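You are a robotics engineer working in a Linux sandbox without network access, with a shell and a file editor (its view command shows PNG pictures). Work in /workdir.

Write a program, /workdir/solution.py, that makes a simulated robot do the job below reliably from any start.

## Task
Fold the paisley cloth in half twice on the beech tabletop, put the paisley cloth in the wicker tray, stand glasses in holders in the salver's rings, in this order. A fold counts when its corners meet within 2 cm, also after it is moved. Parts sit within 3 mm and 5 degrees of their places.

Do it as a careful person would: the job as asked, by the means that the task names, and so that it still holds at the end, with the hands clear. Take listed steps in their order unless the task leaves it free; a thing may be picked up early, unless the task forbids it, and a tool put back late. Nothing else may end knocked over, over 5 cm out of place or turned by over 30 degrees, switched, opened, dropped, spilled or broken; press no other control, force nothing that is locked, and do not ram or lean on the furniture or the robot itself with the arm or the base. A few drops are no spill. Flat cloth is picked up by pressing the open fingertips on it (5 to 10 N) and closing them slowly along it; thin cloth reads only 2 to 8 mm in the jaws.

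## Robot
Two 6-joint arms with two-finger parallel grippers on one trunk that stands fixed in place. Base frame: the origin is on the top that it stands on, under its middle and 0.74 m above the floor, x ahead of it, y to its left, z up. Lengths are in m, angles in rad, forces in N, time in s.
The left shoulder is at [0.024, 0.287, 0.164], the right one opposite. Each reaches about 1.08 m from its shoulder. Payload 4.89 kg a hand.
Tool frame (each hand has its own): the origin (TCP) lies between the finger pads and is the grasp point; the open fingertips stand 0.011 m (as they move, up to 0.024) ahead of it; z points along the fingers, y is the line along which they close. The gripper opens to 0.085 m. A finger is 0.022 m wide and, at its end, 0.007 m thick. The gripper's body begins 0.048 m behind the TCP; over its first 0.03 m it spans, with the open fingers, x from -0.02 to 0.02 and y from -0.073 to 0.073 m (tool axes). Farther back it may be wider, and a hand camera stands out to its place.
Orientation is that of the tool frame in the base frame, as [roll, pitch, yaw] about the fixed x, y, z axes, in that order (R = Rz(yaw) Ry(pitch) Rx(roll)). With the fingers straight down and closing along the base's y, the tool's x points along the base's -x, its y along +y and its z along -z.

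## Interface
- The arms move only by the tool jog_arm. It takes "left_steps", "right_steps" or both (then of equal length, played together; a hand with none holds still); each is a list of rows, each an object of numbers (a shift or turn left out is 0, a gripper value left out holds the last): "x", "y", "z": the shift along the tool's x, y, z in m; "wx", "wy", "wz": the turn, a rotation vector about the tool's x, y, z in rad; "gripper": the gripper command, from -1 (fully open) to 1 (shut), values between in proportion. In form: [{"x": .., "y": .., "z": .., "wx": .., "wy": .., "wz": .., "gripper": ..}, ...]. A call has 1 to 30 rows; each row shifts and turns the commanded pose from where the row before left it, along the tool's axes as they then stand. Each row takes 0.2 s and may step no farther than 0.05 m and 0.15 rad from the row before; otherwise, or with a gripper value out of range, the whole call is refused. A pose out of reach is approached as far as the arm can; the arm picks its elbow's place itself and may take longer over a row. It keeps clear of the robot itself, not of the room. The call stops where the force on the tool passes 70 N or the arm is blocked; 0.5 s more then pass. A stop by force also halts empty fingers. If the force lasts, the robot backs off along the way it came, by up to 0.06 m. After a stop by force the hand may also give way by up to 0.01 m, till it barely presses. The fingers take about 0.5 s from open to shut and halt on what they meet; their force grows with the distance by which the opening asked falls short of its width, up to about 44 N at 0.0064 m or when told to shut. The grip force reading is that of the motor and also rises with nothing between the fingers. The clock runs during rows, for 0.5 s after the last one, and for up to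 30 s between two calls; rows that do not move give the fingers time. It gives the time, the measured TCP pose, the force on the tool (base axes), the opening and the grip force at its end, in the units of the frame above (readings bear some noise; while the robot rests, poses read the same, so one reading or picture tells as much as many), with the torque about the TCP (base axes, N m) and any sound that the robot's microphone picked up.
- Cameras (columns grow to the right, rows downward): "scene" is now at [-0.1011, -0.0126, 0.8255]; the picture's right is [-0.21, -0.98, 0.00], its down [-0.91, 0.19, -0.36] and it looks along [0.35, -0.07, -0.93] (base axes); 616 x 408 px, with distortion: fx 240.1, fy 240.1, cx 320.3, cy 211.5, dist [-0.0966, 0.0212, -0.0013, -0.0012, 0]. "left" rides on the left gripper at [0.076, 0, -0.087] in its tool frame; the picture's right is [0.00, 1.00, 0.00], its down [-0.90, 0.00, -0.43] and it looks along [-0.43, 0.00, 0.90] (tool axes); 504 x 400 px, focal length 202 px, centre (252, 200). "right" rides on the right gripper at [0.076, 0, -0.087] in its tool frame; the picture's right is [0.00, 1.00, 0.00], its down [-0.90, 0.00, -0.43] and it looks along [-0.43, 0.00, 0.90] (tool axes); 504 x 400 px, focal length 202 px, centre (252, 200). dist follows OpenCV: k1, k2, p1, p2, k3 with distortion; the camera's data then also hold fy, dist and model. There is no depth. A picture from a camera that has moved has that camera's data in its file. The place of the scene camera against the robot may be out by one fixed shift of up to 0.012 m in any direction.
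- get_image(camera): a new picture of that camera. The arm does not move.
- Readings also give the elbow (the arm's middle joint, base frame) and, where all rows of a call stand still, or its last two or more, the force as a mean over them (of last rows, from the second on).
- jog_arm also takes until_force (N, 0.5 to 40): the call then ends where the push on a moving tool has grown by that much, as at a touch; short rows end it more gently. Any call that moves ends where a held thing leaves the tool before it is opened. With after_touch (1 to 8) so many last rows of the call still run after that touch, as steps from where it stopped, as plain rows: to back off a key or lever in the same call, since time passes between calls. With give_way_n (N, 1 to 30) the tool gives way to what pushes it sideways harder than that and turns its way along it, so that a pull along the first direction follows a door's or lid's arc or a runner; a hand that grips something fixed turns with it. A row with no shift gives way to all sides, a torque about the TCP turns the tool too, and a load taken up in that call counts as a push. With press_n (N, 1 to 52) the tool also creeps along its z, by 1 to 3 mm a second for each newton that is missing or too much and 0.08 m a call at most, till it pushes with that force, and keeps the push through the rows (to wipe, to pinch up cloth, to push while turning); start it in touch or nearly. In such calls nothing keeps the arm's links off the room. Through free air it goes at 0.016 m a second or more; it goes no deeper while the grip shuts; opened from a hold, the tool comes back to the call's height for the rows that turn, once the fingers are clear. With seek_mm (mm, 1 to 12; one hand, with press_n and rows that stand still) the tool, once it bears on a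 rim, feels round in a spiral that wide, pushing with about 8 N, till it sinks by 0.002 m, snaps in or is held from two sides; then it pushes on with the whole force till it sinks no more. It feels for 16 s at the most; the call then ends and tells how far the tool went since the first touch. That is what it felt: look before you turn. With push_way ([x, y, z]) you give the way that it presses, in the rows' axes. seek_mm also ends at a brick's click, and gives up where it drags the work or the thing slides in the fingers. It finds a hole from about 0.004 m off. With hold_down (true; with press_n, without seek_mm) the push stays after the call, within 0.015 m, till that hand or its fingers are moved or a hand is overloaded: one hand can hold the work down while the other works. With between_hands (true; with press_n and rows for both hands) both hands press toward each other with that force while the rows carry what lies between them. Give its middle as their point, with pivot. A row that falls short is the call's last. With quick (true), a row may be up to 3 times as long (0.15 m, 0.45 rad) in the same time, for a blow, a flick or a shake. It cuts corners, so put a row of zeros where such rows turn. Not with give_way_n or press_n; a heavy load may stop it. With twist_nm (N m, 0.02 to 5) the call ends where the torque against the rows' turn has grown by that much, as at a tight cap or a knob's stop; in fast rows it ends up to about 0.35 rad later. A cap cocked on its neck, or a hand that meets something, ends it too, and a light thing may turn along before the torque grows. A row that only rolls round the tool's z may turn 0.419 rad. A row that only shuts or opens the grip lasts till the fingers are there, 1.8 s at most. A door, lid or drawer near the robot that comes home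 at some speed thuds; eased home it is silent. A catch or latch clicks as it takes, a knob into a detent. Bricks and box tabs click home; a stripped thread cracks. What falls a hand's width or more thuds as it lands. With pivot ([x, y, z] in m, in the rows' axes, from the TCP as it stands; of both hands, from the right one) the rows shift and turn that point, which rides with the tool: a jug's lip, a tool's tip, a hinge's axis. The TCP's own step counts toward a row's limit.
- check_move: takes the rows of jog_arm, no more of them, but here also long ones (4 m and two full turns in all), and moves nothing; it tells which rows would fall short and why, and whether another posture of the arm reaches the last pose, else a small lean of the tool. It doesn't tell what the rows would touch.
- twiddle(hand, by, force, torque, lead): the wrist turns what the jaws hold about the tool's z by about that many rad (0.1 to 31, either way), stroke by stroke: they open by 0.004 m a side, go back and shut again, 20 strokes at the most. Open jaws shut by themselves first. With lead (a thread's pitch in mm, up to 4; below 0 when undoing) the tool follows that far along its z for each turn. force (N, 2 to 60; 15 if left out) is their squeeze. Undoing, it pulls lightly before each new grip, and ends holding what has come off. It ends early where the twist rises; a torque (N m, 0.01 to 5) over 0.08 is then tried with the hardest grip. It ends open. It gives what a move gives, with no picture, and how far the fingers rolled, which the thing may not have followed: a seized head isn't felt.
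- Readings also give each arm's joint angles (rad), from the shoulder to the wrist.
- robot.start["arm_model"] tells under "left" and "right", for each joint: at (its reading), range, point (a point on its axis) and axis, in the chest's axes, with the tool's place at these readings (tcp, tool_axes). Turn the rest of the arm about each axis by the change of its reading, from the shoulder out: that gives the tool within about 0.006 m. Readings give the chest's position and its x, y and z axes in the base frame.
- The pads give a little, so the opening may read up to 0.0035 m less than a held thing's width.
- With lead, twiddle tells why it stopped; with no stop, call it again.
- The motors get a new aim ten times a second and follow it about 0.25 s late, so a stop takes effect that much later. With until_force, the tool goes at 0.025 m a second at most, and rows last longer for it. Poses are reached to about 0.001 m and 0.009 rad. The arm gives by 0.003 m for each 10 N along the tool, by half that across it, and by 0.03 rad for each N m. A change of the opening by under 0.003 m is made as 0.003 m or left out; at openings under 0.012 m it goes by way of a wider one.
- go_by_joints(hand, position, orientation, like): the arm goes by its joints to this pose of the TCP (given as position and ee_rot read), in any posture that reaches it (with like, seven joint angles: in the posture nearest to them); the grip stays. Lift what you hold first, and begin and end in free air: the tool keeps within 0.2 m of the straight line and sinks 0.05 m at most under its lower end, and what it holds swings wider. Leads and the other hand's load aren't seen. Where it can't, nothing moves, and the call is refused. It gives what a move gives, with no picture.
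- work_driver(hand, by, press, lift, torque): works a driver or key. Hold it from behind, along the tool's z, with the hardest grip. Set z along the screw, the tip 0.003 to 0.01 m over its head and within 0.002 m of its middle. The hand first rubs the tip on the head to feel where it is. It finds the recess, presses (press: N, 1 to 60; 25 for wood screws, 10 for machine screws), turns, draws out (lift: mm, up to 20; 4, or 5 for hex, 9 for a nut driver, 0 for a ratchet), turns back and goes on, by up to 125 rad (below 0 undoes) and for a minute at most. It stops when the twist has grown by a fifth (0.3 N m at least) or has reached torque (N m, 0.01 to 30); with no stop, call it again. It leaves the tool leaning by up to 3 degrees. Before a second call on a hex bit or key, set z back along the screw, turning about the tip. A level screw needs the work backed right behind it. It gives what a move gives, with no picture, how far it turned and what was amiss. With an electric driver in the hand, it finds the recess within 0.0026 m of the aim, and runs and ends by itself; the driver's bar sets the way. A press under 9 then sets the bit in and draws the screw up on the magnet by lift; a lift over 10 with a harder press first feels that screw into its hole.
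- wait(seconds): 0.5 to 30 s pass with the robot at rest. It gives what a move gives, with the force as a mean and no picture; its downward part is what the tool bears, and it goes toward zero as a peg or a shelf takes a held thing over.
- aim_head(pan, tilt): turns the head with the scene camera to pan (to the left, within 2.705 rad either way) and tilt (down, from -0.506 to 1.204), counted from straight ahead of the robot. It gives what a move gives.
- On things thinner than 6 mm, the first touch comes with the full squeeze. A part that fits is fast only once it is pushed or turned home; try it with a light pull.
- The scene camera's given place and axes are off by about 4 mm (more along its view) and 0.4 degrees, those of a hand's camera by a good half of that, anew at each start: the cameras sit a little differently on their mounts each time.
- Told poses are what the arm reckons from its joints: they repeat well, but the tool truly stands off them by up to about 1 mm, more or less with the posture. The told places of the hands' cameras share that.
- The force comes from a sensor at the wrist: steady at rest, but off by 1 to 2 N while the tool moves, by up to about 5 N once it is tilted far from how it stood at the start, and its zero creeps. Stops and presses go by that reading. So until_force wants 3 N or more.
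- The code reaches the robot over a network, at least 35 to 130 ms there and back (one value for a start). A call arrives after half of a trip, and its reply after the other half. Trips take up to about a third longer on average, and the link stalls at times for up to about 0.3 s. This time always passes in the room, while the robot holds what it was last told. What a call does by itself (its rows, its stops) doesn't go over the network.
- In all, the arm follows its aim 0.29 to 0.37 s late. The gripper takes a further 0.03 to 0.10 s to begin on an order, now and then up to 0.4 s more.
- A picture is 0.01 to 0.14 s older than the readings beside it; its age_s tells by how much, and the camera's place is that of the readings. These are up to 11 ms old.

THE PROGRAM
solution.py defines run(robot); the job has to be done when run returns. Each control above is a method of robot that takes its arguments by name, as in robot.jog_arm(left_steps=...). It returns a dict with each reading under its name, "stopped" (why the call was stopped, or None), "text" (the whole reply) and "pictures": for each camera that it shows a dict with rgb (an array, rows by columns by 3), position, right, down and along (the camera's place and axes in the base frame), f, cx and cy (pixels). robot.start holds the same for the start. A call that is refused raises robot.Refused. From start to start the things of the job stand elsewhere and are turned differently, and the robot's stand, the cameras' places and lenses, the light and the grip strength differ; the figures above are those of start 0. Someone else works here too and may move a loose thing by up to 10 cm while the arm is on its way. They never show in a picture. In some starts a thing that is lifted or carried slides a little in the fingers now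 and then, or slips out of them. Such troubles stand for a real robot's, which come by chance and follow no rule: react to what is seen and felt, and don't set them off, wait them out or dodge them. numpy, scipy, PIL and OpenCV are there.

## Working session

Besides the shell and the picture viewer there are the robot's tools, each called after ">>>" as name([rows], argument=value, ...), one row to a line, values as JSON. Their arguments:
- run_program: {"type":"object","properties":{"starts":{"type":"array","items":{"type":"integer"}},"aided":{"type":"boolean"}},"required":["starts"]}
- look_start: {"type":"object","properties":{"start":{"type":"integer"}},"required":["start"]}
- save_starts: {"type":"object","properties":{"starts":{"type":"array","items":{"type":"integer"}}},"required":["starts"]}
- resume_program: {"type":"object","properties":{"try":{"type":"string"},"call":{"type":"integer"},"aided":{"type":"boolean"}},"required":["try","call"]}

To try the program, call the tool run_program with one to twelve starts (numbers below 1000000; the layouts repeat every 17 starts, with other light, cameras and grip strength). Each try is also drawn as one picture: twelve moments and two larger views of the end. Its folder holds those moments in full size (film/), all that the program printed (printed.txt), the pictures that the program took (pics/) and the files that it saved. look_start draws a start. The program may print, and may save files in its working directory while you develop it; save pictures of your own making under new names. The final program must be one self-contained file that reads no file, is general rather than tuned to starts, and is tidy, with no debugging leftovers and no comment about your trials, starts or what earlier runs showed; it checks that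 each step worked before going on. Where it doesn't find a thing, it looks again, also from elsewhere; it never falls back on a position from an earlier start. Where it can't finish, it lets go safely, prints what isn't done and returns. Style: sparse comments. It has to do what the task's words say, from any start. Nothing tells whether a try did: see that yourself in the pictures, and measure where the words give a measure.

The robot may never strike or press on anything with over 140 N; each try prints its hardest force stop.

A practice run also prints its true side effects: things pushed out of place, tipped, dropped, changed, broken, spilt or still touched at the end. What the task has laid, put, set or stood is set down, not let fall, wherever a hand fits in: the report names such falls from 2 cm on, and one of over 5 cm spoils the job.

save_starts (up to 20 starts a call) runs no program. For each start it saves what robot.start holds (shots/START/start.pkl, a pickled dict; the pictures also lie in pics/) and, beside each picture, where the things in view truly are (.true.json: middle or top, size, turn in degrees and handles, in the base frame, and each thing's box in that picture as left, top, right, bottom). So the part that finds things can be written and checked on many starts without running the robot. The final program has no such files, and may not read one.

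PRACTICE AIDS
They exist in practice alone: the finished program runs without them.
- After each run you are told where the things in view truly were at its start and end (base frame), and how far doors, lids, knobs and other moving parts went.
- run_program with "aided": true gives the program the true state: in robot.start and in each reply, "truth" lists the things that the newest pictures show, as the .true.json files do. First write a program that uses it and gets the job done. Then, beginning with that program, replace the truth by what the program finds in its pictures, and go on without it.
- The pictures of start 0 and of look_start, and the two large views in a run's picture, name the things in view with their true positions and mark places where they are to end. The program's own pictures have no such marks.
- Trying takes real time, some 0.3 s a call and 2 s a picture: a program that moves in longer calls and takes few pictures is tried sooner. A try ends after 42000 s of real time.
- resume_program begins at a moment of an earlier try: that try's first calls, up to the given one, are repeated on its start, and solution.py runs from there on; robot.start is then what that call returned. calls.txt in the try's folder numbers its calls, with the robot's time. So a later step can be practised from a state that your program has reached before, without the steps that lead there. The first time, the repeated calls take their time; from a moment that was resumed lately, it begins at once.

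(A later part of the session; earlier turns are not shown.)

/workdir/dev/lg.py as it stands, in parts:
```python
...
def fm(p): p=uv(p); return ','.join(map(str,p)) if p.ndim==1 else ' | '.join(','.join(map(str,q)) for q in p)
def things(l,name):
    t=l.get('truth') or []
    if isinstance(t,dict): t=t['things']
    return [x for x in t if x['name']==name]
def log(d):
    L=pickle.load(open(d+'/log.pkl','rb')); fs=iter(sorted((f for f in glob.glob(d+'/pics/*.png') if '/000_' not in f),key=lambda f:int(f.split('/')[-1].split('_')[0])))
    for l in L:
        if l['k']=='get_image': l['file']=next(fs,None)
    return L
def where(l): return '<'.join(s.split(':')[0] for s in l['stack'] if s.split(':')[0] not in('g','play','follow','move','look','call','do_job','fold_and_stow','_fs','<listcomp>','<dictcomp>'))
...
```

>>> run_program(starts=[1,2,3,4,5,6,7,9,13,14,15,16], aided=true)

```text
start 1: the program ran to its end; ended at 274 s after 195 calls; force stops 0; side effects: none; picture: runs/020_start1/film.png
truly, at the start (base frame, m): paisley cloth middle [0.345, 0.059, 0.001], its own corners [[0.366, -0.199, 0.001], [0.59, 0.003, 0.001], [0.324, 0.305, 0.001], [0.1, 0.103, 0.001]], 100% lying open; beech tabletop top [0.141, 0.071, 0.0], turned -45.0 degrees; bread tray top [0.581, 0.25, 0.005], turned 45.0 degrees; tea salver middle [0.235, -0.285, 0.006], turned 44.0 degrees; silver glass holder middle [0.061, -0.232, 0.029], turned 42.0 degrees; ruby glass middle [-0.001, -0.164, 0.047], turned 42.0 degrees; silver glass holder middle [0.117, -0.181, 0.029], turned 42.0 degrees; ruby glass middle [0.054, -0.113, 0.047], turned 42.0 degrees; silver glass holder middle [0.172, -0.131, 0.029], turned 42.0 degrees; ruby glass middle [0.136, -0.037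, 0.047], turned 133.0 degrees; wicker tray middle [0.581, 0.25, 0.018], turned 45.0 degrees
truly, at the end (base frame, m): paisley cloth middle [0.34, 0.093, 0.007], its own corners [[0.275, 0.159, 0.013], [0.345, 0.209, 0.001], [0.314, 0.21, 0.001], [0.274, 0.161, 0.009]], 27% lying open; beech tabletop top [0.141, 0.071, 0.0], turned -45.0 degrees; bread tray top [0.581, 0.25, 0.005], turned 45.0 degrees; tea salver middle [0.235, -0.285, 0.006], turned 44.0 degrees; silver glass holder middle [0.061, -0.232, 0.029], turned 42.0 degrees; ruby glass middle [-0.001, -0.164, 0.047], turned 42.0 degrees; silver glass holder middle [0.117, -0.181, 0.029], turned 42.0 degrees; ruby glass middle [0.054, -0.113, 0.047], turned 42.0 degrees; silver glass holder middle [0.172, -0.131, 0.029], turned 42.0 degrees; ruby glass middle [0.136, -0.037, 0.047], turned 133.0 degrees; wicker tray middle [0.581, 0.25, 0.018], turned 45.0 degrees; tea glass board middle [0.088, -0.15, 0.004], turned 42.0 degrees
Stopped: the corners of the second fold do not meet. Not done: folding the cloth and laying it in the tray; standing the glasses in the rings.
calls 195 checks 76 t 273.6

start 2: the program ran to its end; ended at 2196 s after 5630 calls; force stops 0; side effects: none; picture: runs/020_start2/film.png
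truly, at the start (base frame, m): paisley cloth middle [0.317, 0.037, 0.001], its own corners [[0.354, -0.219, 0.001], [0.565, -0.005, 0.001], [0.282, 0.282, 0.001], [0.07, 0.067, 0.001]], 100% lying open; beech tabletop top [0.141, 0.071, 0.0], turned -45.0 degrees; bread tray top [0.607, 0.226, 0.005], turned 53.0 degrees; tea salver middle [0.212, -0.3, 0.006], turned 44.0 degrees; silver glass holder middle [0.062, -0.239, 0.029], turned 45.0 degrees; ruby glass middle [-0.003, -0.173, 0.047], turned 45.0 degrees; silver glass holder middle [0.115, -0.186, 0.029], turned 45.0 degrees; ruby glass middle [0.05, -0.12, 0.047], turned 45.0 degrees; silver glass holder middle [0.168, -0.133, 0.029], turned 45.0 degrees; ruby glass middle [0.103, -0.067, 0.047], turned 45.0 degrees; wicker tray middle [0.607, 0.226, 0.018], turned 53.0 degrees
truly, at the end (base frame, m): paisley cloth middle [0.317, 0.037, 0.001], its own corners [[0.354, -0.219, 0.001], [0.565, -0.005, 0.001], [0.282, 0.282, 0.001], [0.07, 0.067, 0.001]], 100% lying open; beech tabletop top [0.141, 0.071, 0.0], turned -45.0 degrees; tea salver middle [0.212, -0.299, 0.006], turned 44.0 degrees; silver glass holder middle [0.275, -0.255, 0.025], turned 45.0 degrees; ruby glass middle [-0.063, -0.236, 0.021], turned -41.0 degrees; silver glass holder middle [0.221, -0.307, 0.025], turned 45.0 degrees; ruby glass middle [0.212, -0.298, 0.051], turned 45.0 degrees; silver glass holder middle [0.171, -0.355, 0.025], turned 71.0 degrees; ruby glass middle [0.16, -0.351, 0.051], turned 44.0 degrees; tea glass board middle [0.085, -0.156, 0.004], turned 45.0 degrees
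Trying again: no way was found to move the glass.
Trying again: a move was stopped: stopped in row 6 (left hand): the held thing left the tool; the commanded pose is now the measured one.
Trying again: no way was found to move the glass.
Trying again: no way was found to move the glass.
Trying again: no way was found to move the glass.
Trying again: no way was found to move the glass.
Trying again: no way was found to move the glass.
Trying again: no way was found to move the glass.
Trying again: no way was found to move the glass.
Trying again: no way was found to move the glass.
Trying again: no way was found to move the glass.
Trying again: no way was found to move the glass.
Trying again: no way was found to move the glass.
Trying again: no way was found to move the glass.
Trying again: no way was found to move the glass.
Trying again: no way was found to move the glass.
Trying again: no way was found to move the glass.
Trying again: no way was found to move the glass.
Trying again: no way was found to move the glass.
Stopped: the cups could not all be put in place. Not done: standing the glasses in the rings.
calls 5630 checks 5134 t 2195.9

start 3: the program ran to its end; ended at 281 s after 149 calls; force stops 0; side effects: none; picture: runs/020_start3/film.png
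truly, at the start (base frame, m): paisley cloth middle [0.398, 0.133, 0.001], its own corners [[0.413, -0.125, 0.001], [0.642, 0.071, 0.001], [0.383, 0.38, 0.001], [0.154, 0.183, 0.001]], 100% lying open; beech tabletop top [0.212, 0.141, 0.0], turned -45.0 degrees; bread tray top [0.66, 0.312, 0.005], turned 33.0 degrees; tea salver middle [0.282, -0.232, 0.006], turned 46.0 degrees; silver glass holder middle [0.138, -0.156, 0.029], turned 42.0 degrees; ruby glass middle [0.076, -0.087, 0.047], turned 42.0 degrees; silver glass holder middle [0.194, -0.106, 0.029], turned 42.0 degrees; ruby glass middle [0.132, -0.037, 0.047], turned 42.0 degrees; silver glass holder middle [0.25, -0.056, 0.029], turned 42.0 degrees; ruby glass middle [0.188, 0.013, 0.047], turned 42.0 degrees; wicker tray middle [0.66, 0.312, 0.018], turned 33.0 degrees
truly, at the end (base frame, m): paisley cloth middle [0.64, 0.308, 0.01], its own corners [[0.639, 0.189, 0.009], [0.646, 0.202, 0.011], [0.647, 0.184, 0.006], [0.645, 0.183, 0.008]], 28% lying open; beech tabletop top [0.212, 0.141, 0.0], turned -45.0 degrees; bread tray top [0.66, 0.312, 0.005], turned 33.0 degrees; tea salver middle [0.282, -0.232, 0.006], turned 46.0 degrees; silver glass holder middle [0.138, -0.156, 0.029], turned 42.0 degrees; ruby glass middle [0.076, -0.087, 0.047], turned 42.0 degrees; silver glass holder middle [0.194, -0.106, 0.029], turned 42.0 degrees; ruby glass middle [0.132, -0.037, 0.047], turned 42.0 degrees; silver glass holder middle [0.25, -0.056, 0.029], turned 42.0 degrees; ruby glass middle [0.188, 0.013, 0.047], turned 42.0 degrees; wicker tray middle [0.66, 0.312, 0.018], turned 33.0 degrees
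calls 149 checks 36 t 280.9

start 4: the program ran to its end; ended at 1495 s after 2985 calls; force stops 0; side effects: none; picture: runs/020_start4/film.png
truly, at the start (base frame, m): paisley cloth middle [0.328, 0.078, 0.001], its own corners [[0.35, -0.18, 0.001], [0.574, 0.022, 0.001], [0.308, 0.324, 0.001], [0.084, 0.122, 0.001]], 100% lying open; beech tabletop top [0.141, 0.071, 0.0], turned -45.0 degrees; bread tray top [0.594, 0.212, 0.005], turned 43.0 degrees; tea salver middle [0.217, -0.307, 0.006], turned 43.0 degrees; silver glass holder middle [0.062, -0.239, 0.029], turned 45.0 degrees; ruby glass middle [-0.003, -0.173, 0.047], turned 45.0 degrees; silver glass holder middle [0.115, -0.186, 0.029], turned 45.0 degrees; ruby glass middle [0.05, -0.12, 0.047], turned 45.0 degrees; silver glass holder middle [0.168, -0.133, 0.029], turned 45.0 degrees; ruby glass middle [0.103, -0.067, 0.047], turned 45.0 degrees; wicker tray middle [0.594, 0.212, 0.018], turned 43.0 degrees
truly, at the end (base frame, m): paisley cloth middle [0.328, 0.078, 0.001], its own corners [[0.35, -0.18, 0.001], [0.574, 0.022, 0.001], [0.308, 0.324, 0.001], [0.084, 0.122, 0.001]], 100% lying open; beech tabletop top [0.141, 0.071, 0.0], turned -45.0 degrees; tea salver middle [0.228, -0.349, 0.006], turned 62.0 degrees; silver glass holder middle [0.239, -0.356, 0.025], turned 60.0 degrees; ruby glass middle [-0.003, -0.173, 0.047], turned 45.0 degrees; silver glass holder middle [0.175, -0.368, 0.025], turned 75.0 degrees; ruby glass middle [0.229, -0.35, 0.051], turned 45.0 degrees; silver glass holder middle [0.205, -0.413, 0.025], turned 100.0 degrees; ruby glass middle [0.193, -0.414, 0.051], turned 45.0 degrees; tea glass board middle [0.085, -0.156,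 0.004], turned 45.0 degrees
truly, parts that move: green gift box front wall turns from 90 (shut) to 0 (open) degrees: 0 at the start, 0 to 0 on the way, 0 at the end; green gift box right front ear turns from 90 (shut) to 0 (open) degrees: -0 at the start, -0 to -0 on the way, -0 at the end
Trying again: no way was found to move the holder.
Trying again: no way was found to move the holder.
Trying again: no way was found to move the holder.
Trying again: no way was found to move the holder.
Trying again: no way was found to move the holder.
Trying again: no way was found to move the holder.
Trying again: no way was found to move the holder.
Trying again: no way was found to move the holder.
Trying again: no way was found to move the holder.
Trying again: no way was found to move the holder.
Trying again: no way was found to move the holder.
Trying again: no way was found to move the holder.
Trying again: no way was found to move the holder.
Trying again: no way was found to move the holder.
Trying again: no way was found to move the holder.
Trying again: no way was found to move the holder.
Trying again: no way was found to move the holder.
Trying again: no way was found to move the holder.
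Trying again: no way was found to move the holder.
Stopped: the cups could not all be put in place. Not done: standing the glasses in the rings.
calls 2985 checks 2590 t 1495.3

start 5: the program ran to its end; ended at 272 s after 161 calls; force stops 0; side effects: none; picture: runs/020_start5/film.png
truly, at the start (base frame, m): paisley cloth middle [0.353, 0.098, 0.001], its own corners [[0.414, -0.153, 0.001], [0.604, 0.081, 0.001], [0.295, 0.339, 0.001], [0.105, 0.105, 0.001]], 100% lying open; beech tabletop top [0.177, 0.106, 0.0], turned -45.0 degrees; bread tray top [0.633, 0.243, 0.005], turned 44.0 degrees; tea salver middle [0.255, -0.26, 0.006], turned 42.0 degrees; silver glass holder middle [0.097, -0.203, 0.029], turned 45.0 degrees; ruby glass middle [0.032, -0.138, 0.047], turned 45.0 degrees; silver glass holder middle [0.15, -0.15, 0.029], turned 45.0 degrees; ruby glass middle [0.085, -0.085, 0.047], turned 45.0 degrees; silver glass holder middle [0.203, -0.097, 0.029], turned 45.0 degrees; ruby glass middle [0.138, -0.032, 0.047], turned 45.0 degrees; wicker tray middle [0.633, 0.243, 0.018], turned 44.0 degrees
truly, at the end (base frame, m): paisley cloth middle [0.615, 0.232, 0.01], its own corners [[0.632, 0.113, 0.009], [0.636, 0.124, 0.011], [0.639, 0.113, 0.006], [0.636, 0.113, 0.008]], 27% lying open; beech tabletop top [0.177, 0.106, 0.0], turned -45.0 degrees; bread tray top [0.633, 0.243, 0.005], turned 44.0 degrees; tea salver middle [0.255, -0.26, 0.006], turned 42.0 degrees; silver glass holder middle [0.097, -0.203, 0.029], turned 45.0 degrees; ruby glass middle [0.032, -0.138, 0.047], turned 45.0 degrees; silver glass holder middle [0.15, -0.15, 0.029], turned 45.0 degrees; ruby glass middle [0.085, -0.085, 0.047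], turned 45.0 degrees; silver glass holder middle [0.203, -0.097, 0.029], turned 45.0 degrees; ruby glass middle [0.138, -0.032, 0.047], turned 45.0 degrees; wicker tray middle [0.633, 0.243, 0.018], turned 44.0 degrees
calls 161 checks 50 t 271.4

start 6: the program ran to its end; ended at 306 s after 177 calls; force stops 0; side effects: none; picture: runs/020_start6/film.png
truly, at the start (base frame, m): paisley cloth middle [0.325, 0.076, 0.001], its own corners [[0.377, -0.178, 0.001], [0.575, 0.05, 0.001], [0.274, 0.318, 0.001], [0.077, 0.09, 0.001]], 100% lying open; beech tabletop top [0.141, 0.071, 0.0], turned -45.0 degrees; bread tray top [0.599, 0.249, 0.005], turned 44.0 degrees; tea salver middle [0.243, -0.269, 0.006], turned 49.0 degrees; silver glass holder middle [0.062, -0.239, 0.029], turned 45.0 degrees; ruby glass middle [-0.003, -0.173, 0.047], turned 45.0 degrees; silver glass holder middle [0.115, -0.186, 0.029], turned 45.0 degrees; ruby glass middle [0.05, -0.12, 0.047], turned 45.0 degrees; silver glass holder middle [0.168, -0.133, 0.029], turned 45.0 degrees; ruby glass middle [0.103, -0.067, 0.047], turned 45.0 degrees; wicker tray middle [0.599, 0.249, 0.018], turned 44.0 degrees
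truly, at the end (base frame, m): paisley cloth middle [0.585, 0.246, 0.013], its own corners [[0.611, 0.132, 0.009], [0.623, 0.143, 0.014], [0.597, 0.123, 0.006], [0.617, 0.132, 0.008]], 27% lying open; beech tabletop top [0.141, 0.071, 0.0], turned -45.0 degrees; bread tray top [0.599, 0.249, 0.005], turned 44.0 degrees; tea salver middle [0.243, -0.269, 0.006], turned 49.0 degrees; silver glass holder middle [0.062, -0.239, 0.029], turned 45.0 degrees; ruby glass middle [-0.003, -0.173, 0.047], turned 45.0 degrees; silver glass holder middle [0.115, -0.186, 0.029], turned 45.0 degrees; ruby glass middle [0.05, -0.12, 0.047], turned 45.0 degrees; silver glass holder middle [0.168, -0.133, 0.029], turned 45.0 degrees; ruby glass middle [0.103, -0.067, 0.047], turned 45.0 degrees; wicker tray middle [0.599, 0.249, 0.018], turned 44.0 degrees
calls 177 checks 55 t 305.8

start 7: the program ran to its end; ended at 299 s after 160 calls; force stops 0; side effects: none; picture: runs/020_start7/film.png
truly, at the start (base frame, m): paisley cloth middle [0.331, 0.088, 0.001], its own corners [[0.379, -0.167, 0.001], [0.581, 0.058, 0.001], [0.285, 0.331, 0.001], [0.083, 0.107, 0.001]], 100% lying open; beech tabletop top [0.141, 0.071, 0.0], turned -45.0 degrees; bread tray top [0.584, 0.254, 0.005], turned 35.0 degrees; tea salver middle [0.205, -0.276, 0.006], turned 45.0 degrees; silver glass holder middle [0.062, -0.239, 0.029], turned 45.0 degrees; ruby glass middle [-0.003, -0.173, 0.047], turned 45.0 degrees; silver glass holder middle [0.115, -0.186, 0.029], turned 45.0 degrees; ruby glass middle [0.05, -0.12, 0.047], turned 45.0 degrees; silver glass holder middle [0.168, -0.133, 0.029], turned 45.0 degrees; ruby glass middle [0.103, -0.067, 0.047], turned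 45.0 degrees; wicker tray middle [0.584, 0.254, 0.018], turned 35.0 degrees
truly, at the end (base frame, m): paisley cloth middle [0.569, 0.247, 0.01], its own corners [[0.566, 0.126, 0.008], [0.573, 0.137, 0.011], [0.574, 0.127, 0.006], [0.57, 0.128, 0.007]], 28% lying open; beech tabletop top [0.141, 0.071, 0.0], turned -45.0 degrees; bread tray top [0.584, 0.254, 0.005], turned 35.0 degrees; tea salver middle [0.205, -0.276, 0.006], turned 45.0 degrees; silver glass holder middle [0.062, -0.239, 0.029], turned 45.0 degrees; ruby glass middle [-0.003, -0.173, 0.047], turned 45.0 degrees; silver glass holder middle [0.115, -0.186, 0.029], turned 45.0 degrees; ruby glass middle [0.05, -0.12, 0.047], turned 45.0 degrees; silver glass holder middle [0.168, -0.133, 0.029], turned 45.0 degrees; ruby glass middle [0.103, -0.067, 0.047], turned 45.0 degrees; wicker tray middle [0.584, 0.254, 0.018], turned 35.0 degrees
calls 160 checks 46 t 299.3

start 9: the program ran to its end; ended at 287 s after 201 calls; force stops 0; side effects: none; picture: runs/020_start9/film.png
truly, at the start (base frame, m): paisley cloth middle [0.314, 0.062, 0.001], its own corners [[0.333, -0.195, 0.006], [0.559, 0.003, 0.001], [0.296, 0.309, 0.001], [0.07, 0.109, 0.001]], 100% lying open; beech tabletop top [0.141, 0.071, 0.0], turned -45.0 degrees; bread tray top [0.599, 0.223, 0.005], turned 40.0 degrees; tea salver middle [0.239, -0.259, 0.006], turned 44.0 degrees; silver glass holder middle [0.061, -0.236, 0.029], turned 44.0 degrees; ruby glass middle [-0.004, -0.17, 0.047], turned 44.0 degrees; silver glass holder middle [0.114, -0.184, 0.029], turned 44.0 degrees; ruby glass middle [0.05, -0.118, 0.047], turned 44.0 degrees; silver glass holder middle [0.168, -0.132,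 0.029], turned 44.0 degrees; ruby glass middle [0.104, -0.065, 0.047], turned 44.0 degrees; wicker tray middle [0.599, 0.223, 0.018], turned 40.0 degrees
truly, at the end (base frame, m): paisley cloth middle [0.577, 0.211, 0.01], its own corners [[0.597, 0.091, 0.008], [0.603, 0.107, 0.012], [0.601, 0.093, 0.006], [0.598, 0.092, 0.007]], 26% lying open; beech tabletop top [0.141, 0.071, 0.0], turned -45.0 degrees; bread tray top [0.599, 0.223, 0.005], turned 40.0 degrees; tea salver middle [0.239, -0.259, 0.006], turned 44.0 degrees; silver glass holder middle [0.061, -0.236, 0.029], turned 44.0 degrees; ruby glass middle [-0.004, -0.17, 0.047], turned 44.0 degrees; silver glass holder middle [0.114, -0.184, 0.029], turned 44.0 degrees; ruby glass middle [0.05, -0.118, 0.047], turned 44.0 degrees; silver glass holder middle [0.168, -0.132, 0.029], turned 44.0 degrees; ruby glass middle [0.104, -0.065, 0.047], turned 44.0 degrees; wicker tray middle [0.599, 0.223, 0.018], turned 40.0 degrees
calls 201 checks 81 t 287.2

start 13: the program ran to its end; ended at 221 s after 158 calls; force stops 0; side effects: none; picture: runs/020_start13/film.png
truly, at the start (base frame, m): paisley cloth middle [0.398, 0.139, 0.001], its own corners [[0.461, -0.112, 0.001], [0.65, 0.123, 0.001], [0.338, 0.379, 0.001], [0.15, 0.144, 0.001]], 100% lying open; beech tabletop top [0.212, 0.141, 0.0], turned -45.0 degrees; bread tray top [0.668, 0.293, 0.005], turned 46.0 degrees; tea salver middle [0.28, -0.238, 0.006], turned 46.0 degrees; silver glass holder middle [0.144, -0.15, 0.029], turned 44.0 degrees; ruby glass middle [0.08, -0.083, 0.047], turned 44.0 degrees; silver glass holder middle [0.198, -0.097, 0.029], turned 44.0 degrees; ruby glass middle [0.134, -0.031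, 0.047], turned 44.0 degrees; silver glass holder middle [0.252, -0.045, 0.029], turned 44.0 degrees; ruby glass middle [0.188, 0.021, 0.047], turned 44.0 degrees; wicker tray middle [0.668, 0.293, 0.018], turned 46.0 degrees
truly, at the end (base frame, m): paisley cloth middle [0.402, 0.163, 0.005], its own corners [[0.385, 0.283, 0.003], [0.383, 0.276, 0.008], [0.377, 0.278, 0.001], [0.385, 0.28, 0.001]], 27% lying open; beech tabletop top [0.212, 0.141, 0.0], turned -45.0 degrees; tea salver middle [0.28, -0.238, 0.006], turned 46.0 degrees; ruby glass middle [0.08, -0.083, 0.047], turned 44.0 degrees; ruby glass middle [0.134, -0.031, 0.047], turned 44.0 degrees; silver glass holder middle [0.252, -0.045, 0.029], turned 44.0 degrees; ruby glass middle [0.188, 0.021, 0.047], turned 44.0 degrees; wicker tray middle [0.668, 0.293, 0.018], turned 46.0 degrees; tea glass board middle [0.169, -0.067, 0.004], turned 44.0 degrees
Stopped: the right hand cannot get a view of the place. Not done: folding the cloth and laying it in the tray; standing the glasses in the rings.
calls 158 checks 71 t 221.2

start 14: the program ran to its end; ended at 251 s after 192 calls; force stops 0; side effects: none; picture: runs/020_start14/film.png
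truly, at the start (base frame, m): paisley cloth middle [0.411, 0.138, 0.001], its own corners [[0.419, -0.121, 0.001], [0.653, 0.069, 0.001], [0.403, 0.385, 0.001], [0.169, 0.195, 0.001]], 100% lying open; beech tabletop top [0.212, 0.141, 0.0], turned -45.0 degrees; bread tray top [0.696, 0.291, 0.005], turned 44.0 degrees; tea salver middle [0.291, -0.205, 0.006], turned 42.0 degrees; silver glass holder middle [0.133, -0.168, 0.029], turned 45.0 degrees; ruby glass middle [0.067, -0.103, 0.047], turned 45.0 degrees; silver glass holder middle [0.186, -0.115, 0.029], turned 45.0 degrees; ruby glass middle [0.12, -0.049, 0.047], turned 45.0 degrees; silver glass holder middle [0.239, -0.062, 0.029], turned 45.0 degrees; ruby glass middle [0.173, 0.004, 0.047], turned 45.0 degrees; wicker tray middle [0.696, 0.291, 0.018], turned 44.0 degrees
truly, at the end (base frame, m): paisley cloth middle [0.697, 0.286, 0.012], its own corners [[0.689, 0.169, 0.012], [0.695, 0.177, 0.016], [0.748, 0.195, 0.006], [0.696, 0.173, 0.013]], 27% lying open; beech tabletop top [0.212, 0.141, 0.0], turned -45.0 degrees; bread tray top [0.696, 0.291, 0.005], turned 44.0 degrees; tea salver middle [0.291, -0.205, 0.006], turned 42.0 degrees; silver glass holder middle [0.133, -0.168, 0.029], turned 45.0 degrees; ruby glass middle [0.067, -0.103, 0.047], turned 45.0 degrees; silver glass holder middle [0.186, -0.115, 0.029], turned 45.0 degrees; ruby glass middle [0.12, -0.049, 0.047], turned 45.0 degrees; silver glass holder middle [0.239, -0.062, 0.029], turned 45.0 degrees; ruby glass middle [0.173, 0.004, 0.047], turned 45.0 degrees; wicker tray middle [0.696, 0.291, 0.018], turned 44.0 degrees
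calls 192 checks 94 t 250.5

start 15: the program ran to its end; ended at 286 s after 158 calls; force stops 0; side effects: none; picture: runs/020_start15/film.png
truly, at the start (base frame, m): paisley cloth middle [0.405, 0.097, 0.001], its own corners [[0.428, -0.161, 0.001], [0.651, 0.042, 0.001], [0.384, 0.343, 0.001], [0.161, 0.141, 0.001]], 100% lying open; beech tabletop top [0.212, 0.141, 0.0], turned -45.0 degrees; bread tray top [0.676, 0.307, 0.005], turned 46.0 degrees; tea salver middle [0.288, -0.235, 0.006], turned 42.0 degrees; silver glass holder middle [0.133, -0.168, 0.029], turned 45.0 degrees; ruby glass middle [0.067, -0.103, 0.047], turned 45.0 degrees; silver glass holder middle [0.186, -0.115, 0.029], turned 45.0 degrees; ruby glass middle [0.12, -0.049, 0.047], turned 45.0 degrees; silver glass holder middle [0.239, -0.062, 0.029], turned 45.0 degrees; ruby glass middle [0.173, 0.004, 0.047], turned 45.0 degrees; wicker tray middle [0.676, 0.307, 0.018], turned 46.0 degrees
truly, at the end (base frame, m): paisley cloth middle [0.671, 0.3, 0.013], its own corners [[0.688, 0.186, 0.008], [0.692, 0.192, 0.015], [0.688, 0.191, 0.006], [0.696, 0.183, 0.006]], 26% lying open; beech tabletop top [0.212, 0.141, 0.0], turned -45.0 degrees; bread tray top [0.676, 0.307, 0.005], turned 46.0 degrees; tea salver middle [0.288, -0.235, 0.006], turned 42.0 degrees; silver glass holder middle [0.133, -0.168, 0.029], turned 45.0 degrees; ruby glass middle [0.067, -0.103, 0.047], turned 45.0 degrees; silver glass holder middle [0.186, -0.115, 0.029], turned 45.0 degrees; ruby glass middle [0.12, -0.049, 0.047], turned 45.0 degrees; silver glass holder middle [0.239, -0.062, 0.029], turned 45.0 degrees; ruby glass middle [0.173, 0.004, 0.047], turned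 45.0 degrees; wicker tray middle [0.676, 0.307, 0.018], turned 46.0 degrees
calls 158 checks 44 t 286.3

start 16: the program ran to its end; ended at 347 s after 233 calls; force stops 0; side effects: none; picture: runs/020_start16/film.png
truly, at the start (base frame, m): paisley cloth middle [0.354, 0.056, 0.001], its own corners [[0.377, -0.202, 0.001], [0.6, 0.001, 0.001], [0.333, 0.302, 0.001], [0.11, 0.099, 0.001]], 100% lying open; beech tabletop top [0.141, 0.071, 0.0], turned -45.0 degrees; bread tray top [0.604, 0.22, 0.005], turned 54.0 degrees; tea salver middle [0.215, -0.275, 0.006], turned 44.0 degrees; silver glass holder middle [0.062, -0.239, 0.029], turned 45.0 degrees; ruby glass middle [-0.003, -0.173, 0.047], turned 45.0 degrees; silver glass holder middle [0.115, -0.186, 0.029], turned 45.0 degrees; ruby glass middle [0.05, -0.12, 0.047], turned 45.0 degrees; silver glass holder middle [0.168, -0.133, 0.029], turned 45.0 degrees; ruby glass middle [0.103, -0.067, 0.047], turned 45.0 degrees; wicker tray middle [0.604, 0.22, 0.018], turned 54.0 degrees
truly, at the end (base frame, m): paisley cloth middle [0.584, 0.201, 0.012], its own corners [[0.626, 0.091, 0.007], [0.596, 0.095, 0.007], [0.63, 0.092, 0.006], [0.614, 0.093, 0.008]], 29% lying open; beech tabletop top [0.141, 0.071, 0.0], turned -45.0 degrees; bread tray top [0.604, 0.22, 0.005], turned 54.0 degrees; tea salver middle [0.215, -0.275, 0.006], turned 44.0 degrees; silver glass holder middle [0.062, -0.239, 0.029], turned 45.0 degrees; ruby glass middle [-0.003, -0.173, 0.047], turned 45.0 degrees; silver glass holder middle [0.115, -0.186, 0.029], turned 45.0 degrees; ruby glass middle [0.05, -0.12, 0.047], turned 45.0 degrees; silver glass holder middle [0.168, -0.133, 0.029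], turned 45.0 degrees; ruby glass middle [0.103, -0.067, 0.047], turned 45.0 degrees; wicker tray middle [0.604, 0.22, 0.018], turned 54.0 degrees
calls 233 checks 90 t 346.9
```

```bash
cd /workdir/dev; for d in 1 2 3 4 5 6 7 9 13 14 15 16; do echo -n "$d: "; stat -c %y ../runs/020_start$d/log.pkl | cut -c12-19; done
cat > a7.py <<'E'
from lg import *
# corner offsets through the cloth job: all relative to c2 (bottom layer), in the packet's own axes
for d in sys.argv[2:]:
    L=log(f'runs/{sys.argv[1]}_start{d}'); st={}; print('==',d); last=None
    for l in L:
        st.update(l)
        if 'n' in l and l['k']=='jog_arm':
            w=where(l); t=things(l,'paisley cloth')
            if t and any(k in w for k in ('first_fold','second_fold','stow')) and 'pinch_near' not in w:
                c=np.array(t[0]['own_corners'])
                if last is not None and abs(c-last).max()<.0025: continue
                last=c
                D=lambda a,b: '%2d'%round(1000*np.linalg.norm(c[a]-c[b]))
                s='c0-c1 '+fm(c[0]-c[1])+' c3-c2 '+fm(c[3]-c[2])
                if np.linalg.norm(c[1]-c[2])<.1: s+=' c1-c2 '+fm(c[1]-c[2])+' | 01 %s 32 %s 12 %s 03 %s 13 %s 02 %s'%(D(0,1),D(3,2),D(1,2),D(0,3),D(1,3),D(0,2))
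                print('  ',l['n'],'<'.join(x[:7] for x in w.split('<')[:3]).ljust(23),s,'c2',fm(c[2]),'w',round(1000*st['right_grip_width'],1))
        if l['k']=='trouble': print('  T',l['name'],l['text'][:60])
E
python3 a7.py 020 3 5 7 9 15
```

```text
1: 22:05:40
2: 00:08:32
3: 22:02:41
4: 23:16:36
5: 22:02:22
6: 22:07:49
7: 22:07:15
9: 22:06:13
13: 21:48:01
14: 22:00:21
15: 22:03:54
16: 22:15:52
== 3
   71 carry<first_f           c0-c1 -117,7,92 c3-c2 -117,2,95 c2 518,1,1 w 2.3
   74 carry<first_f           c0-c1 -25,4,11 c3-c2 -41,1,12 c2 522,1,1 w 2.3
   77 carry<first_f           c0-c1 -26,6,12 c3-c2 -40,4,12 c2 528,0,1 w 2.3
   78 unroll<unroll<first_f   c0-c1 -23,6,6 c3-c2 -40,3,7 c2 527,1,1 w 2.3
   79 bear<unroll<unroll      c0-c1 -21,6,3 c3-c2 -40,3,6 c2 527,1,1 w 2.3
   81 unroll<unroll<first_f   c0-c1 13,1,10 c3-c2 -5,-1,13 c2 528,-1,1 w 48.7
   92 bear<press<drag         c0-c1 14,1,7 c3-c2 -4,-1,14 c2 528,-1,1 w 71.6
   93 drag<second_            c0-c1 15,2,8 c3-c2 -5,-2,14 c2 426,-71,1 w 71.2
   94 lift_of<drag<second_    c0-c1 13,2,11 c3-c2 -4,-1,14 c2 426,-71,1 w 70.3
   103 clamp<clamp_o<second_   c0-c1 16,4,9 c3-c2 -4,-1,14 c2 426,-71,1 w 2.7
   104 carry<second_           c0-c1 13,18,-5 c3-c2 -4,-1,14 c2 426,-71,1 w 2.3
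   106 carry<second_           c0-c1 14,8,-12 c3-c2 0,-1,5 c1-c2 -13,-17,34 | 01 20 32  5 12 40 03 18 13 35 02 24 c2 426,-69,1 w 2.7
   107 second_                 c0-c1 15,2,-2 c3-c2 0,0,2 c1-c2 -13,-4,5 | 01 15 32  2 12 14 03  3 13 14 02  4 c2 426,-69,1 w 15.5
   114 drag<stow               c0-c1 -13,-5,-3 c3-c2 0,1,2 c1-c2 11,8,5 | 01 15 32  2 12 14 03  3 13 13 02  4 c2 271,-460,1 w 47.3
   123 drag<clamp_o<stow       c0-c1 -13,-5,-5 c3-c2 0,-1,7 c1-c2 12,5,15 | 01 15 32  7 12 20 03  4 13 16 02 10 c2 271,-466,-8 w 60.5
   130 clamp<clamp_o<stow      c0-c1 -14,-4,-3 c3-c2 -1,2,4 c1-c2 11,9,8 | 01 15 32  5 12 16 03  4 13 14 02  8 c2 272,-470,1 w 4.0
   134 stow                    c0-c1 -13,-8,-4 c3-c2 -10,11,10 c1-c2 1,22,13 | 01 16 32 18 12 25 03  3 13 15 02 20 c2 280,-400,238 w 3.6
   141 stow                    c0-c1 -14,-6,-4 c3-c2 -8,12,10 c1-c2 5,21,14 | 01 16 32 17 12 25 03  3 13 16 02 20 c2 627,-177,236 w 3.6
   143 stow                    c0-c1 -15,-4,-1 c3-c2 -1,3,2 c1-c2 11,13,2 | 01 15 32  4 12 17 03  7 13 16 02 10 c2 591,-322,27 w 3.6
   144 stow                    c0-c1 -14,-4,-2 c3-c2 -2,1,2 c1-c2 12,13,5 | 01 15 32  3 12 19 03  9 13 19 02 10 c2 588,-327,6 w 21.6
== 5
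   85 carry<first_f           c0-c1 -117,-11,92 c3-c2 -115,-22,94 c2 428,28,1 w 2.7
   88 carry<first_f           c0-c1 -28,0,11 c3-c2 -39,-8,12 c2 432,28,1 w 2.7
   91 carry<first_f           c0-c1 -28,1,11 c3-c2 -40,-8,12 c2 436,28,1 w 2.7
   92 unroll<unroll<first_f   c0-c1 -25,1,6 c3-c2 -38,-8,8 c2 435,28,1 w 2.7
   93 bear<unroll<unroll      c0-c1 -25,1,3 c3-c2 -37,-8,5 c2 435,28,1 w 2.7
   95 unroll<unroll<first_f   c0-c1 11,2,7 c3-c2 -4,-5,13 c2 437,27,1 w 48.3
   107 drag<second_            c0-c1 13,1,5 c3-c2 -4,-5,14 c2 402,-69,1 w 70.7
   116 clamp<clamp_o<second_   c0-c1 13,2,8 c3-c2 -3,-6,13 c2 402,-69,1 w 2.7
   117 carry<second_           c0-c1 13,9,-2 c3-c2 -3,-6,13 c2 402,-69,1 w 2.7
   119 carry<second_           c0-c1 13,4,-5 c3-c2 0,-4,7 c1-c2 -8,-17,33 | 01 14 32  8 12 38 03 23 13 30 02 31 c2 402,-69,1 w 2.7
   120 second_                 c0-c1 13,1,-3 c3-c2 1,-4,2 c1-c2 -8,-4,7 | 01 14 32  4 12 12 03  5 13 10 02  7 c2 402,-69,1 w 15.7
   127 drag<stow               c0-c1 -12,-2,-3 c3-c2 -1,4,2 c1-c2 7,6,6 | 01 13 32  4 12 11 03  4 13  9 02  7 c2 248,-457,1 w 50.5
   136 drag<clamp_o<stow       c0-c1 -12,-2,-3 c3-c2 -1,4,4 c1-c2 7,6,8 | 01 13 32  5 12 12 03  4 13  9 02  8 c2 248,-465,-1 w 60.8
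   143 clamp<clamp_o<stow      c0-c1 -13,-2,-4 c3-c2 -1,4,4 c1-c2 8,6,9 | 01 14 32  5 12 13 03  5 13 10 02  9 c2 249,-467,1 w 4.3
   147 stow                    c0-c1 -11,-12,-9 c3-c2 -18,15,11 c1-c2 -11,25,21 | 01 18 32 26 12 35 03  5 13 16 02 28 c2 267,-402,232 w 4.1
   153 stow                    c0-c1 -11,-10,-7 c3-c2 -17,17,11 c1-c2 -10,25,20 | 01 17 32 26 12 34 03  5 13 14 02 29 c2 552,-190,235 w 4.1
   155 stow                    c0-c1 -13,-6,-6 c3-c2 -3,4,0 c1-c2 6,13,7 | 01 16 32  5 12 16 03  5 13 15 02 10 c2 534,-367,26 w 4.1
   156 stow                    c0-c1 -11,-5,-2 c3-c2 -2,2,2 c1-c2 6,10,5 | 01 12 32  4 12 12 03  4 13 11 02  8 c2 532,-372,6 w 21.9
== 7
   81 carry<first_f           c0-c1 -117,-7,94 c3-c2 -118,-13,95 c2 415,30,1 w 2.2
   84 carry<first_f           c0-c1 -29,2,11 c3-c2 -42,-6,14 c2 419,31,1 w 2.2
   87 carry<first_f           c0-c1 -28,3,12 c3-c2 -41,-6,13 c2 419,31,1 w 2.2
   88 unroll<unroll<first_f   c0-c1 -25,3,7 c3-c2 -41,-6,13 c2 419,31,1 w 2.2
   89 bear<unroll<unroll      c0-c1 -24,3,4 c3-c2 -40,-5,12 c2 418,30,1 w 2.2
   91 bear<unroll<unroll      c0-c1 -24,1,2 c3-c2 -37,-6,8 c2 416,31,1 w 2.2
   93 bear<unroll<unroll      c0-c1 -24,1,2 c3-c2 -36,-9,5 c2 418,30,1 w 2.2
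   94 unroll<unroll<first_f   c0-c1 9,1,11 c3-c2 -4,-5,14 c2 423,27,1 w 48.1
   95 lift_of<unroll<unroll   c0-c1 11,1,8 c3-c2 -4,-5,13 c2 424,26,1 w 48.1
   106 drag<second_            c0-c1 13,1,5 c3-c2 -4,-5,14 c2 371,-73,1 w 70.3
   107 lift_of<drag<second_    c0-c1 13,1,7 c3-c2 -3,-6,13 c2 371,-73,1 w 69.9
   115 clamp<clamp_o<second_   c0-c1 13,4,8 c3-c2 -3,-6,13 c2 371,-73,1 w 2.2
   116 carry<second_           c0-c1 11,19,-4 c3-c2 -3,-6,13 c2 371,-73,1 w 2.2
   118 carry<second_           c0-c1 12,8,-11 c3-c2 0,-4,5 c1-c2 -9,-15,34 | 01 18 32  7 12 38 03 18 13 32 02 24 c2 372,-69,1 w 2.2
   119 second_                 c0-c1 13,1,-2 c3-c2 1,-5,2 c1-c2 -8,-2,5 | 01 13 32  5 12  9 03  6 13  9 02  6 c2 372,-69,1 w 15.5
   126 drag<stow               c0-c1 -12,-2,-2 c3-c2 -1,4,2 c1-c2 6,3,5 | 01 12 32  5 12  8 03  6 13  8 02  7 c2 213,-457,1 w 50.0
   135 drag<clamp_o<stow       c0-c1 -11,-3,-3 c3-c2 -1,4,2 c1-c2 6,3,6 | 01 12 32  4 12  9 03  6 13  8 02  6 c2 212,-462,0 w 59.9
   142 clamp<clamp_o<stow      c0-c1 -13,-1,-7 c3-c2 -1,4,1 c1-c2 6,3,9 | 01 15 32  5 12 11 03  6 13 11 02  7 c2 214,-465,1 w 4.4
   146 stow                    c0-c1 -7,-14,-14 c3-c2 -16,13,5 c1-c2 -12,22,20 | 01 21 32 21 12 32 03  6 13 18 02 21 c2 231,-400,231 w 4.1
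   152 stow                    c0-c1 -11,-12,-13 c3-c2 -13,16,4 c1-c2 -6,23,19 | 01 21 32 20 12 31 03  6 13 18 02 21 c2 545,-138,235 w 4.1
   154 stow                    c0-c1 -15,-6,-5 c3-c2 -1,3,-2 c1-c2 7,10,5 | 01 17 32  4 12 13 03  7 13 13 02  9 c2 499,-309,27 w 4.1
   155 stow                    c0-c1 -13,-3,-3 c3-c2 -2,4,1 c1-c2 6,8,5 | 01 13 32  4 12 11 03  5 13 10 02  8 c2 496,-316,6 w 21.8
== 9
   125 carry<first_f           c0-c1 -117,7,93 c3-c2 -117,-1,93 c2 434,7,1 w 2.2
   128 carry<first_f           c0-c1 -25,6,12 c3-c2 -38,-1,12 c2 436,7,1 w 2.2
   131 carry<first_f           c0-c1 -25,6,11 c3-c2 -39,-1,12 c2 438,6,1 w 2.2
   132 unroll<unroll<first_f   c0-c1 -21,6,6 c3-c2 -36,-1,7 c2 436,6,1 w 2.2
   133 bear<unroll<unroll      c0-c1 -21,6,3 c3-c2 -35,-1,5 c2 436,6,1 w 2.2
   135 unroll<unroll<first_f   c0-c1 13,2,12 c3-c2 0,-3,12 c2 436,5,1 w 48.5
   136 lift_of<unroll<unroll   c0-c1 15,1,7 c3-c2 0,-3,11 c2 436,5,1 w 48.5
   147 drag<second_            c0-c1 16,2,6 c3-c2 -1,-4,13 c2 344,-69,1 w 70.7
   148 lift_of<drag<second_    c0-c1 16,3,9 c3-c2 1,-4,12 c2 344,-69,1 w 70.3
   156 clamp<clamp_o<second_   c0-c1 18,2,3 c3-c2 0,-3,11 c2 344,-70,1 w 3.0
   157 carry<second_           c0-c1 14,13,-3 c3-c2 0,-3,12 c2 344,-70,1 w 3.0
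   159 carry<second_           c0-c1 16,7,-8 c3-c2 2,-2,6 c1-c2 -13,-15,35 | 01 19 32  7 12 40 03 22 13 35 02 28 c2 344,-66,1 w 3.0
   160 second_                 c0-c1 18,1,-3 c3-c2 3,-3,1 c1-c2 -13,-1,5 | 01 19 32  4 12 14 03  4 13 17 02  5 c2 344,-66,1 w 15.5
   167 drag<stow               c0-c1 -16,-2,-3 c3-c2 -4,3,1 c1-c2 11,2,5 | 01 17 32  5 12 12 03  3 13 15 02  6 c2 196,-460,1 w 50.3
   176 drag<clamp_o<stow       c0-c1 -18,-2,-6 c3-c2 -4,0,6 c1-c2 11,-1,13 | 01 19 32  7 12 17 03  4 13 17 02 10 c2 197,-466,-8 w 60.7
   183 clamp<clamp_o<stow      c0-c1 -18,-4,-6 c3-c2 -4,3,3 c1-c2 10,3,11 | 01 19 32  6 12 15 03  5 13 16 02  9 c2 199,-469,2 w 4.4
   187 stow                    c0-c1 -18,-5,-4 c3-c2 -6,4,4 c1-c2 9,8,11 | 01 19 32  8 12 16 03  4 13 17 02 11 c2 200,-388,245 w 4.4
   193 stow                    c0-c1 -18,-4,-4 c3-c2 -5,5,4 c1-c2 10,7,11 | 01 18 32  8 12 16 03  4 13 17 02 11 c2 511,-160,249 w 4.4
   195 stow                    c0-c1 -18,-6,-3 c3-c2 -3,3,-1 c1-c2 11,8,5 | 01 19 32  4 12 15 03  5 13 16 02  7 c2 492,-345,33 w 4.4
   196 stow                    c0-c1 -16,-7,-4 c3-c2 -3,1,1 c1-c2 11,8,6 | 01 18 32  3 12 15 03  2 13 17 02  5 c2 491,-359,6 w 22.6
== 15
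   71 carry<first_f           c0-c1 -117,5,94 c3-c2 -118,-2,96 c2 494,-27,1 w 2.3
   74 carry<first_f           c0-c1 -33,6,14 c3-c2 -36,-1,12 c2 494,-26,1 w 2.3
   78 unroll<unroll<first_f   c0-c1 -33,8,12 c3-c2 -34,0,7 c2 493,-26,1 w 2.3
   79 bear<unroll<unroll      c0-c1 -22,13,3 c3-c2 -35,8,6 c2 494,-35,1 w 2.3
   82 unroll<unroll<first_f   c0-c1 12,12,15 c3-c2 1,7,12 c2 496,-36,1 w 48.3
   95 drag<second_            c0-c1 11,13,17 c3-c2 0,7,12 c2 415,-73,1 w 70.8
   104 clamp<clamp_o<second_   c0-c1 14,16,9 c3-c2 0,7,11 c2 415,-73,1 w 2.3
   105 carry<second_           c0-c1 10,17,-15 c3-c2 0,7,11 c2 415,-73,1 w 2.3
   107 carry<second_           c0-c1 16,-2,-16 c3-c2 2,8,5 c1-c2 -13,7,32 | 01 23 32  9 12 35 03 11 13 31 02 17 c2 415,-73,1 w 2.3
   108 second_                 c0-c1 16,-7,-2 c3-c2 2,8,1 c1-c2 -12,15,4 | 01 17 32  8 12 20 03  2 13 16 02  9 c2 415,-73,1 w 15.6
   115 drag<stow               c0-c1 -16,7,-2 c3-c2 -2,-8,1 c1-c2 12,-13,4 | 01 17 32  8 12 18 03  2 13 16 02  8 c2 257,-448,1 w 50.4
   124 drag<clamp_o<stow       c0-c1 -16,6,-2 c3-c2 -1,-7,1 c1-c2 13,-13,5 | 01 18 32  7 12 19 03  3 13 16 02  8 c2 256,-462,0 w 60.5
   131 clamp<clamp_o<stow      c0-c1 -16,7,-5 c3-c2 -2,-6,6 c1-c2 10,-11,15 | 01 18 32  9 12 21 03  6 13 16 02 12 c2 257,-462,1 w 4.4
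   135 stow                    c0-c1 -13,1,-11 c3-c2 -5,-2,11 c1-c2 6,-1,21 | 01 17 32 12 12 22 03  3 13 15 02 13 c2 260,-385,239 w 3.9
   150 stow                    c0-c1 -11,1,-14 c3-c2 -6,-4,9 c1-c2 3,-3,21 | 01 18 32 11 12 21 03  4 13 15 02 11 c2 621,-192,236 w 3.9
   152 stow                    c0-c1 -13,-3,-13 c3-c2 -2,-2,8 c1-c2 8,2,17 | 01 18 32  9 12 19 03  5 13 14 02  6 c2 620,-343,26 w 4.4
   153 stow                    c0-c1 -7,-1,-7 c3-c2 0,-11,0 c1-c2 4,-2,9 | 01 10 32 11 12 10 03  9 13 13 02  5 c2 622,-351,6 w 22.3
```

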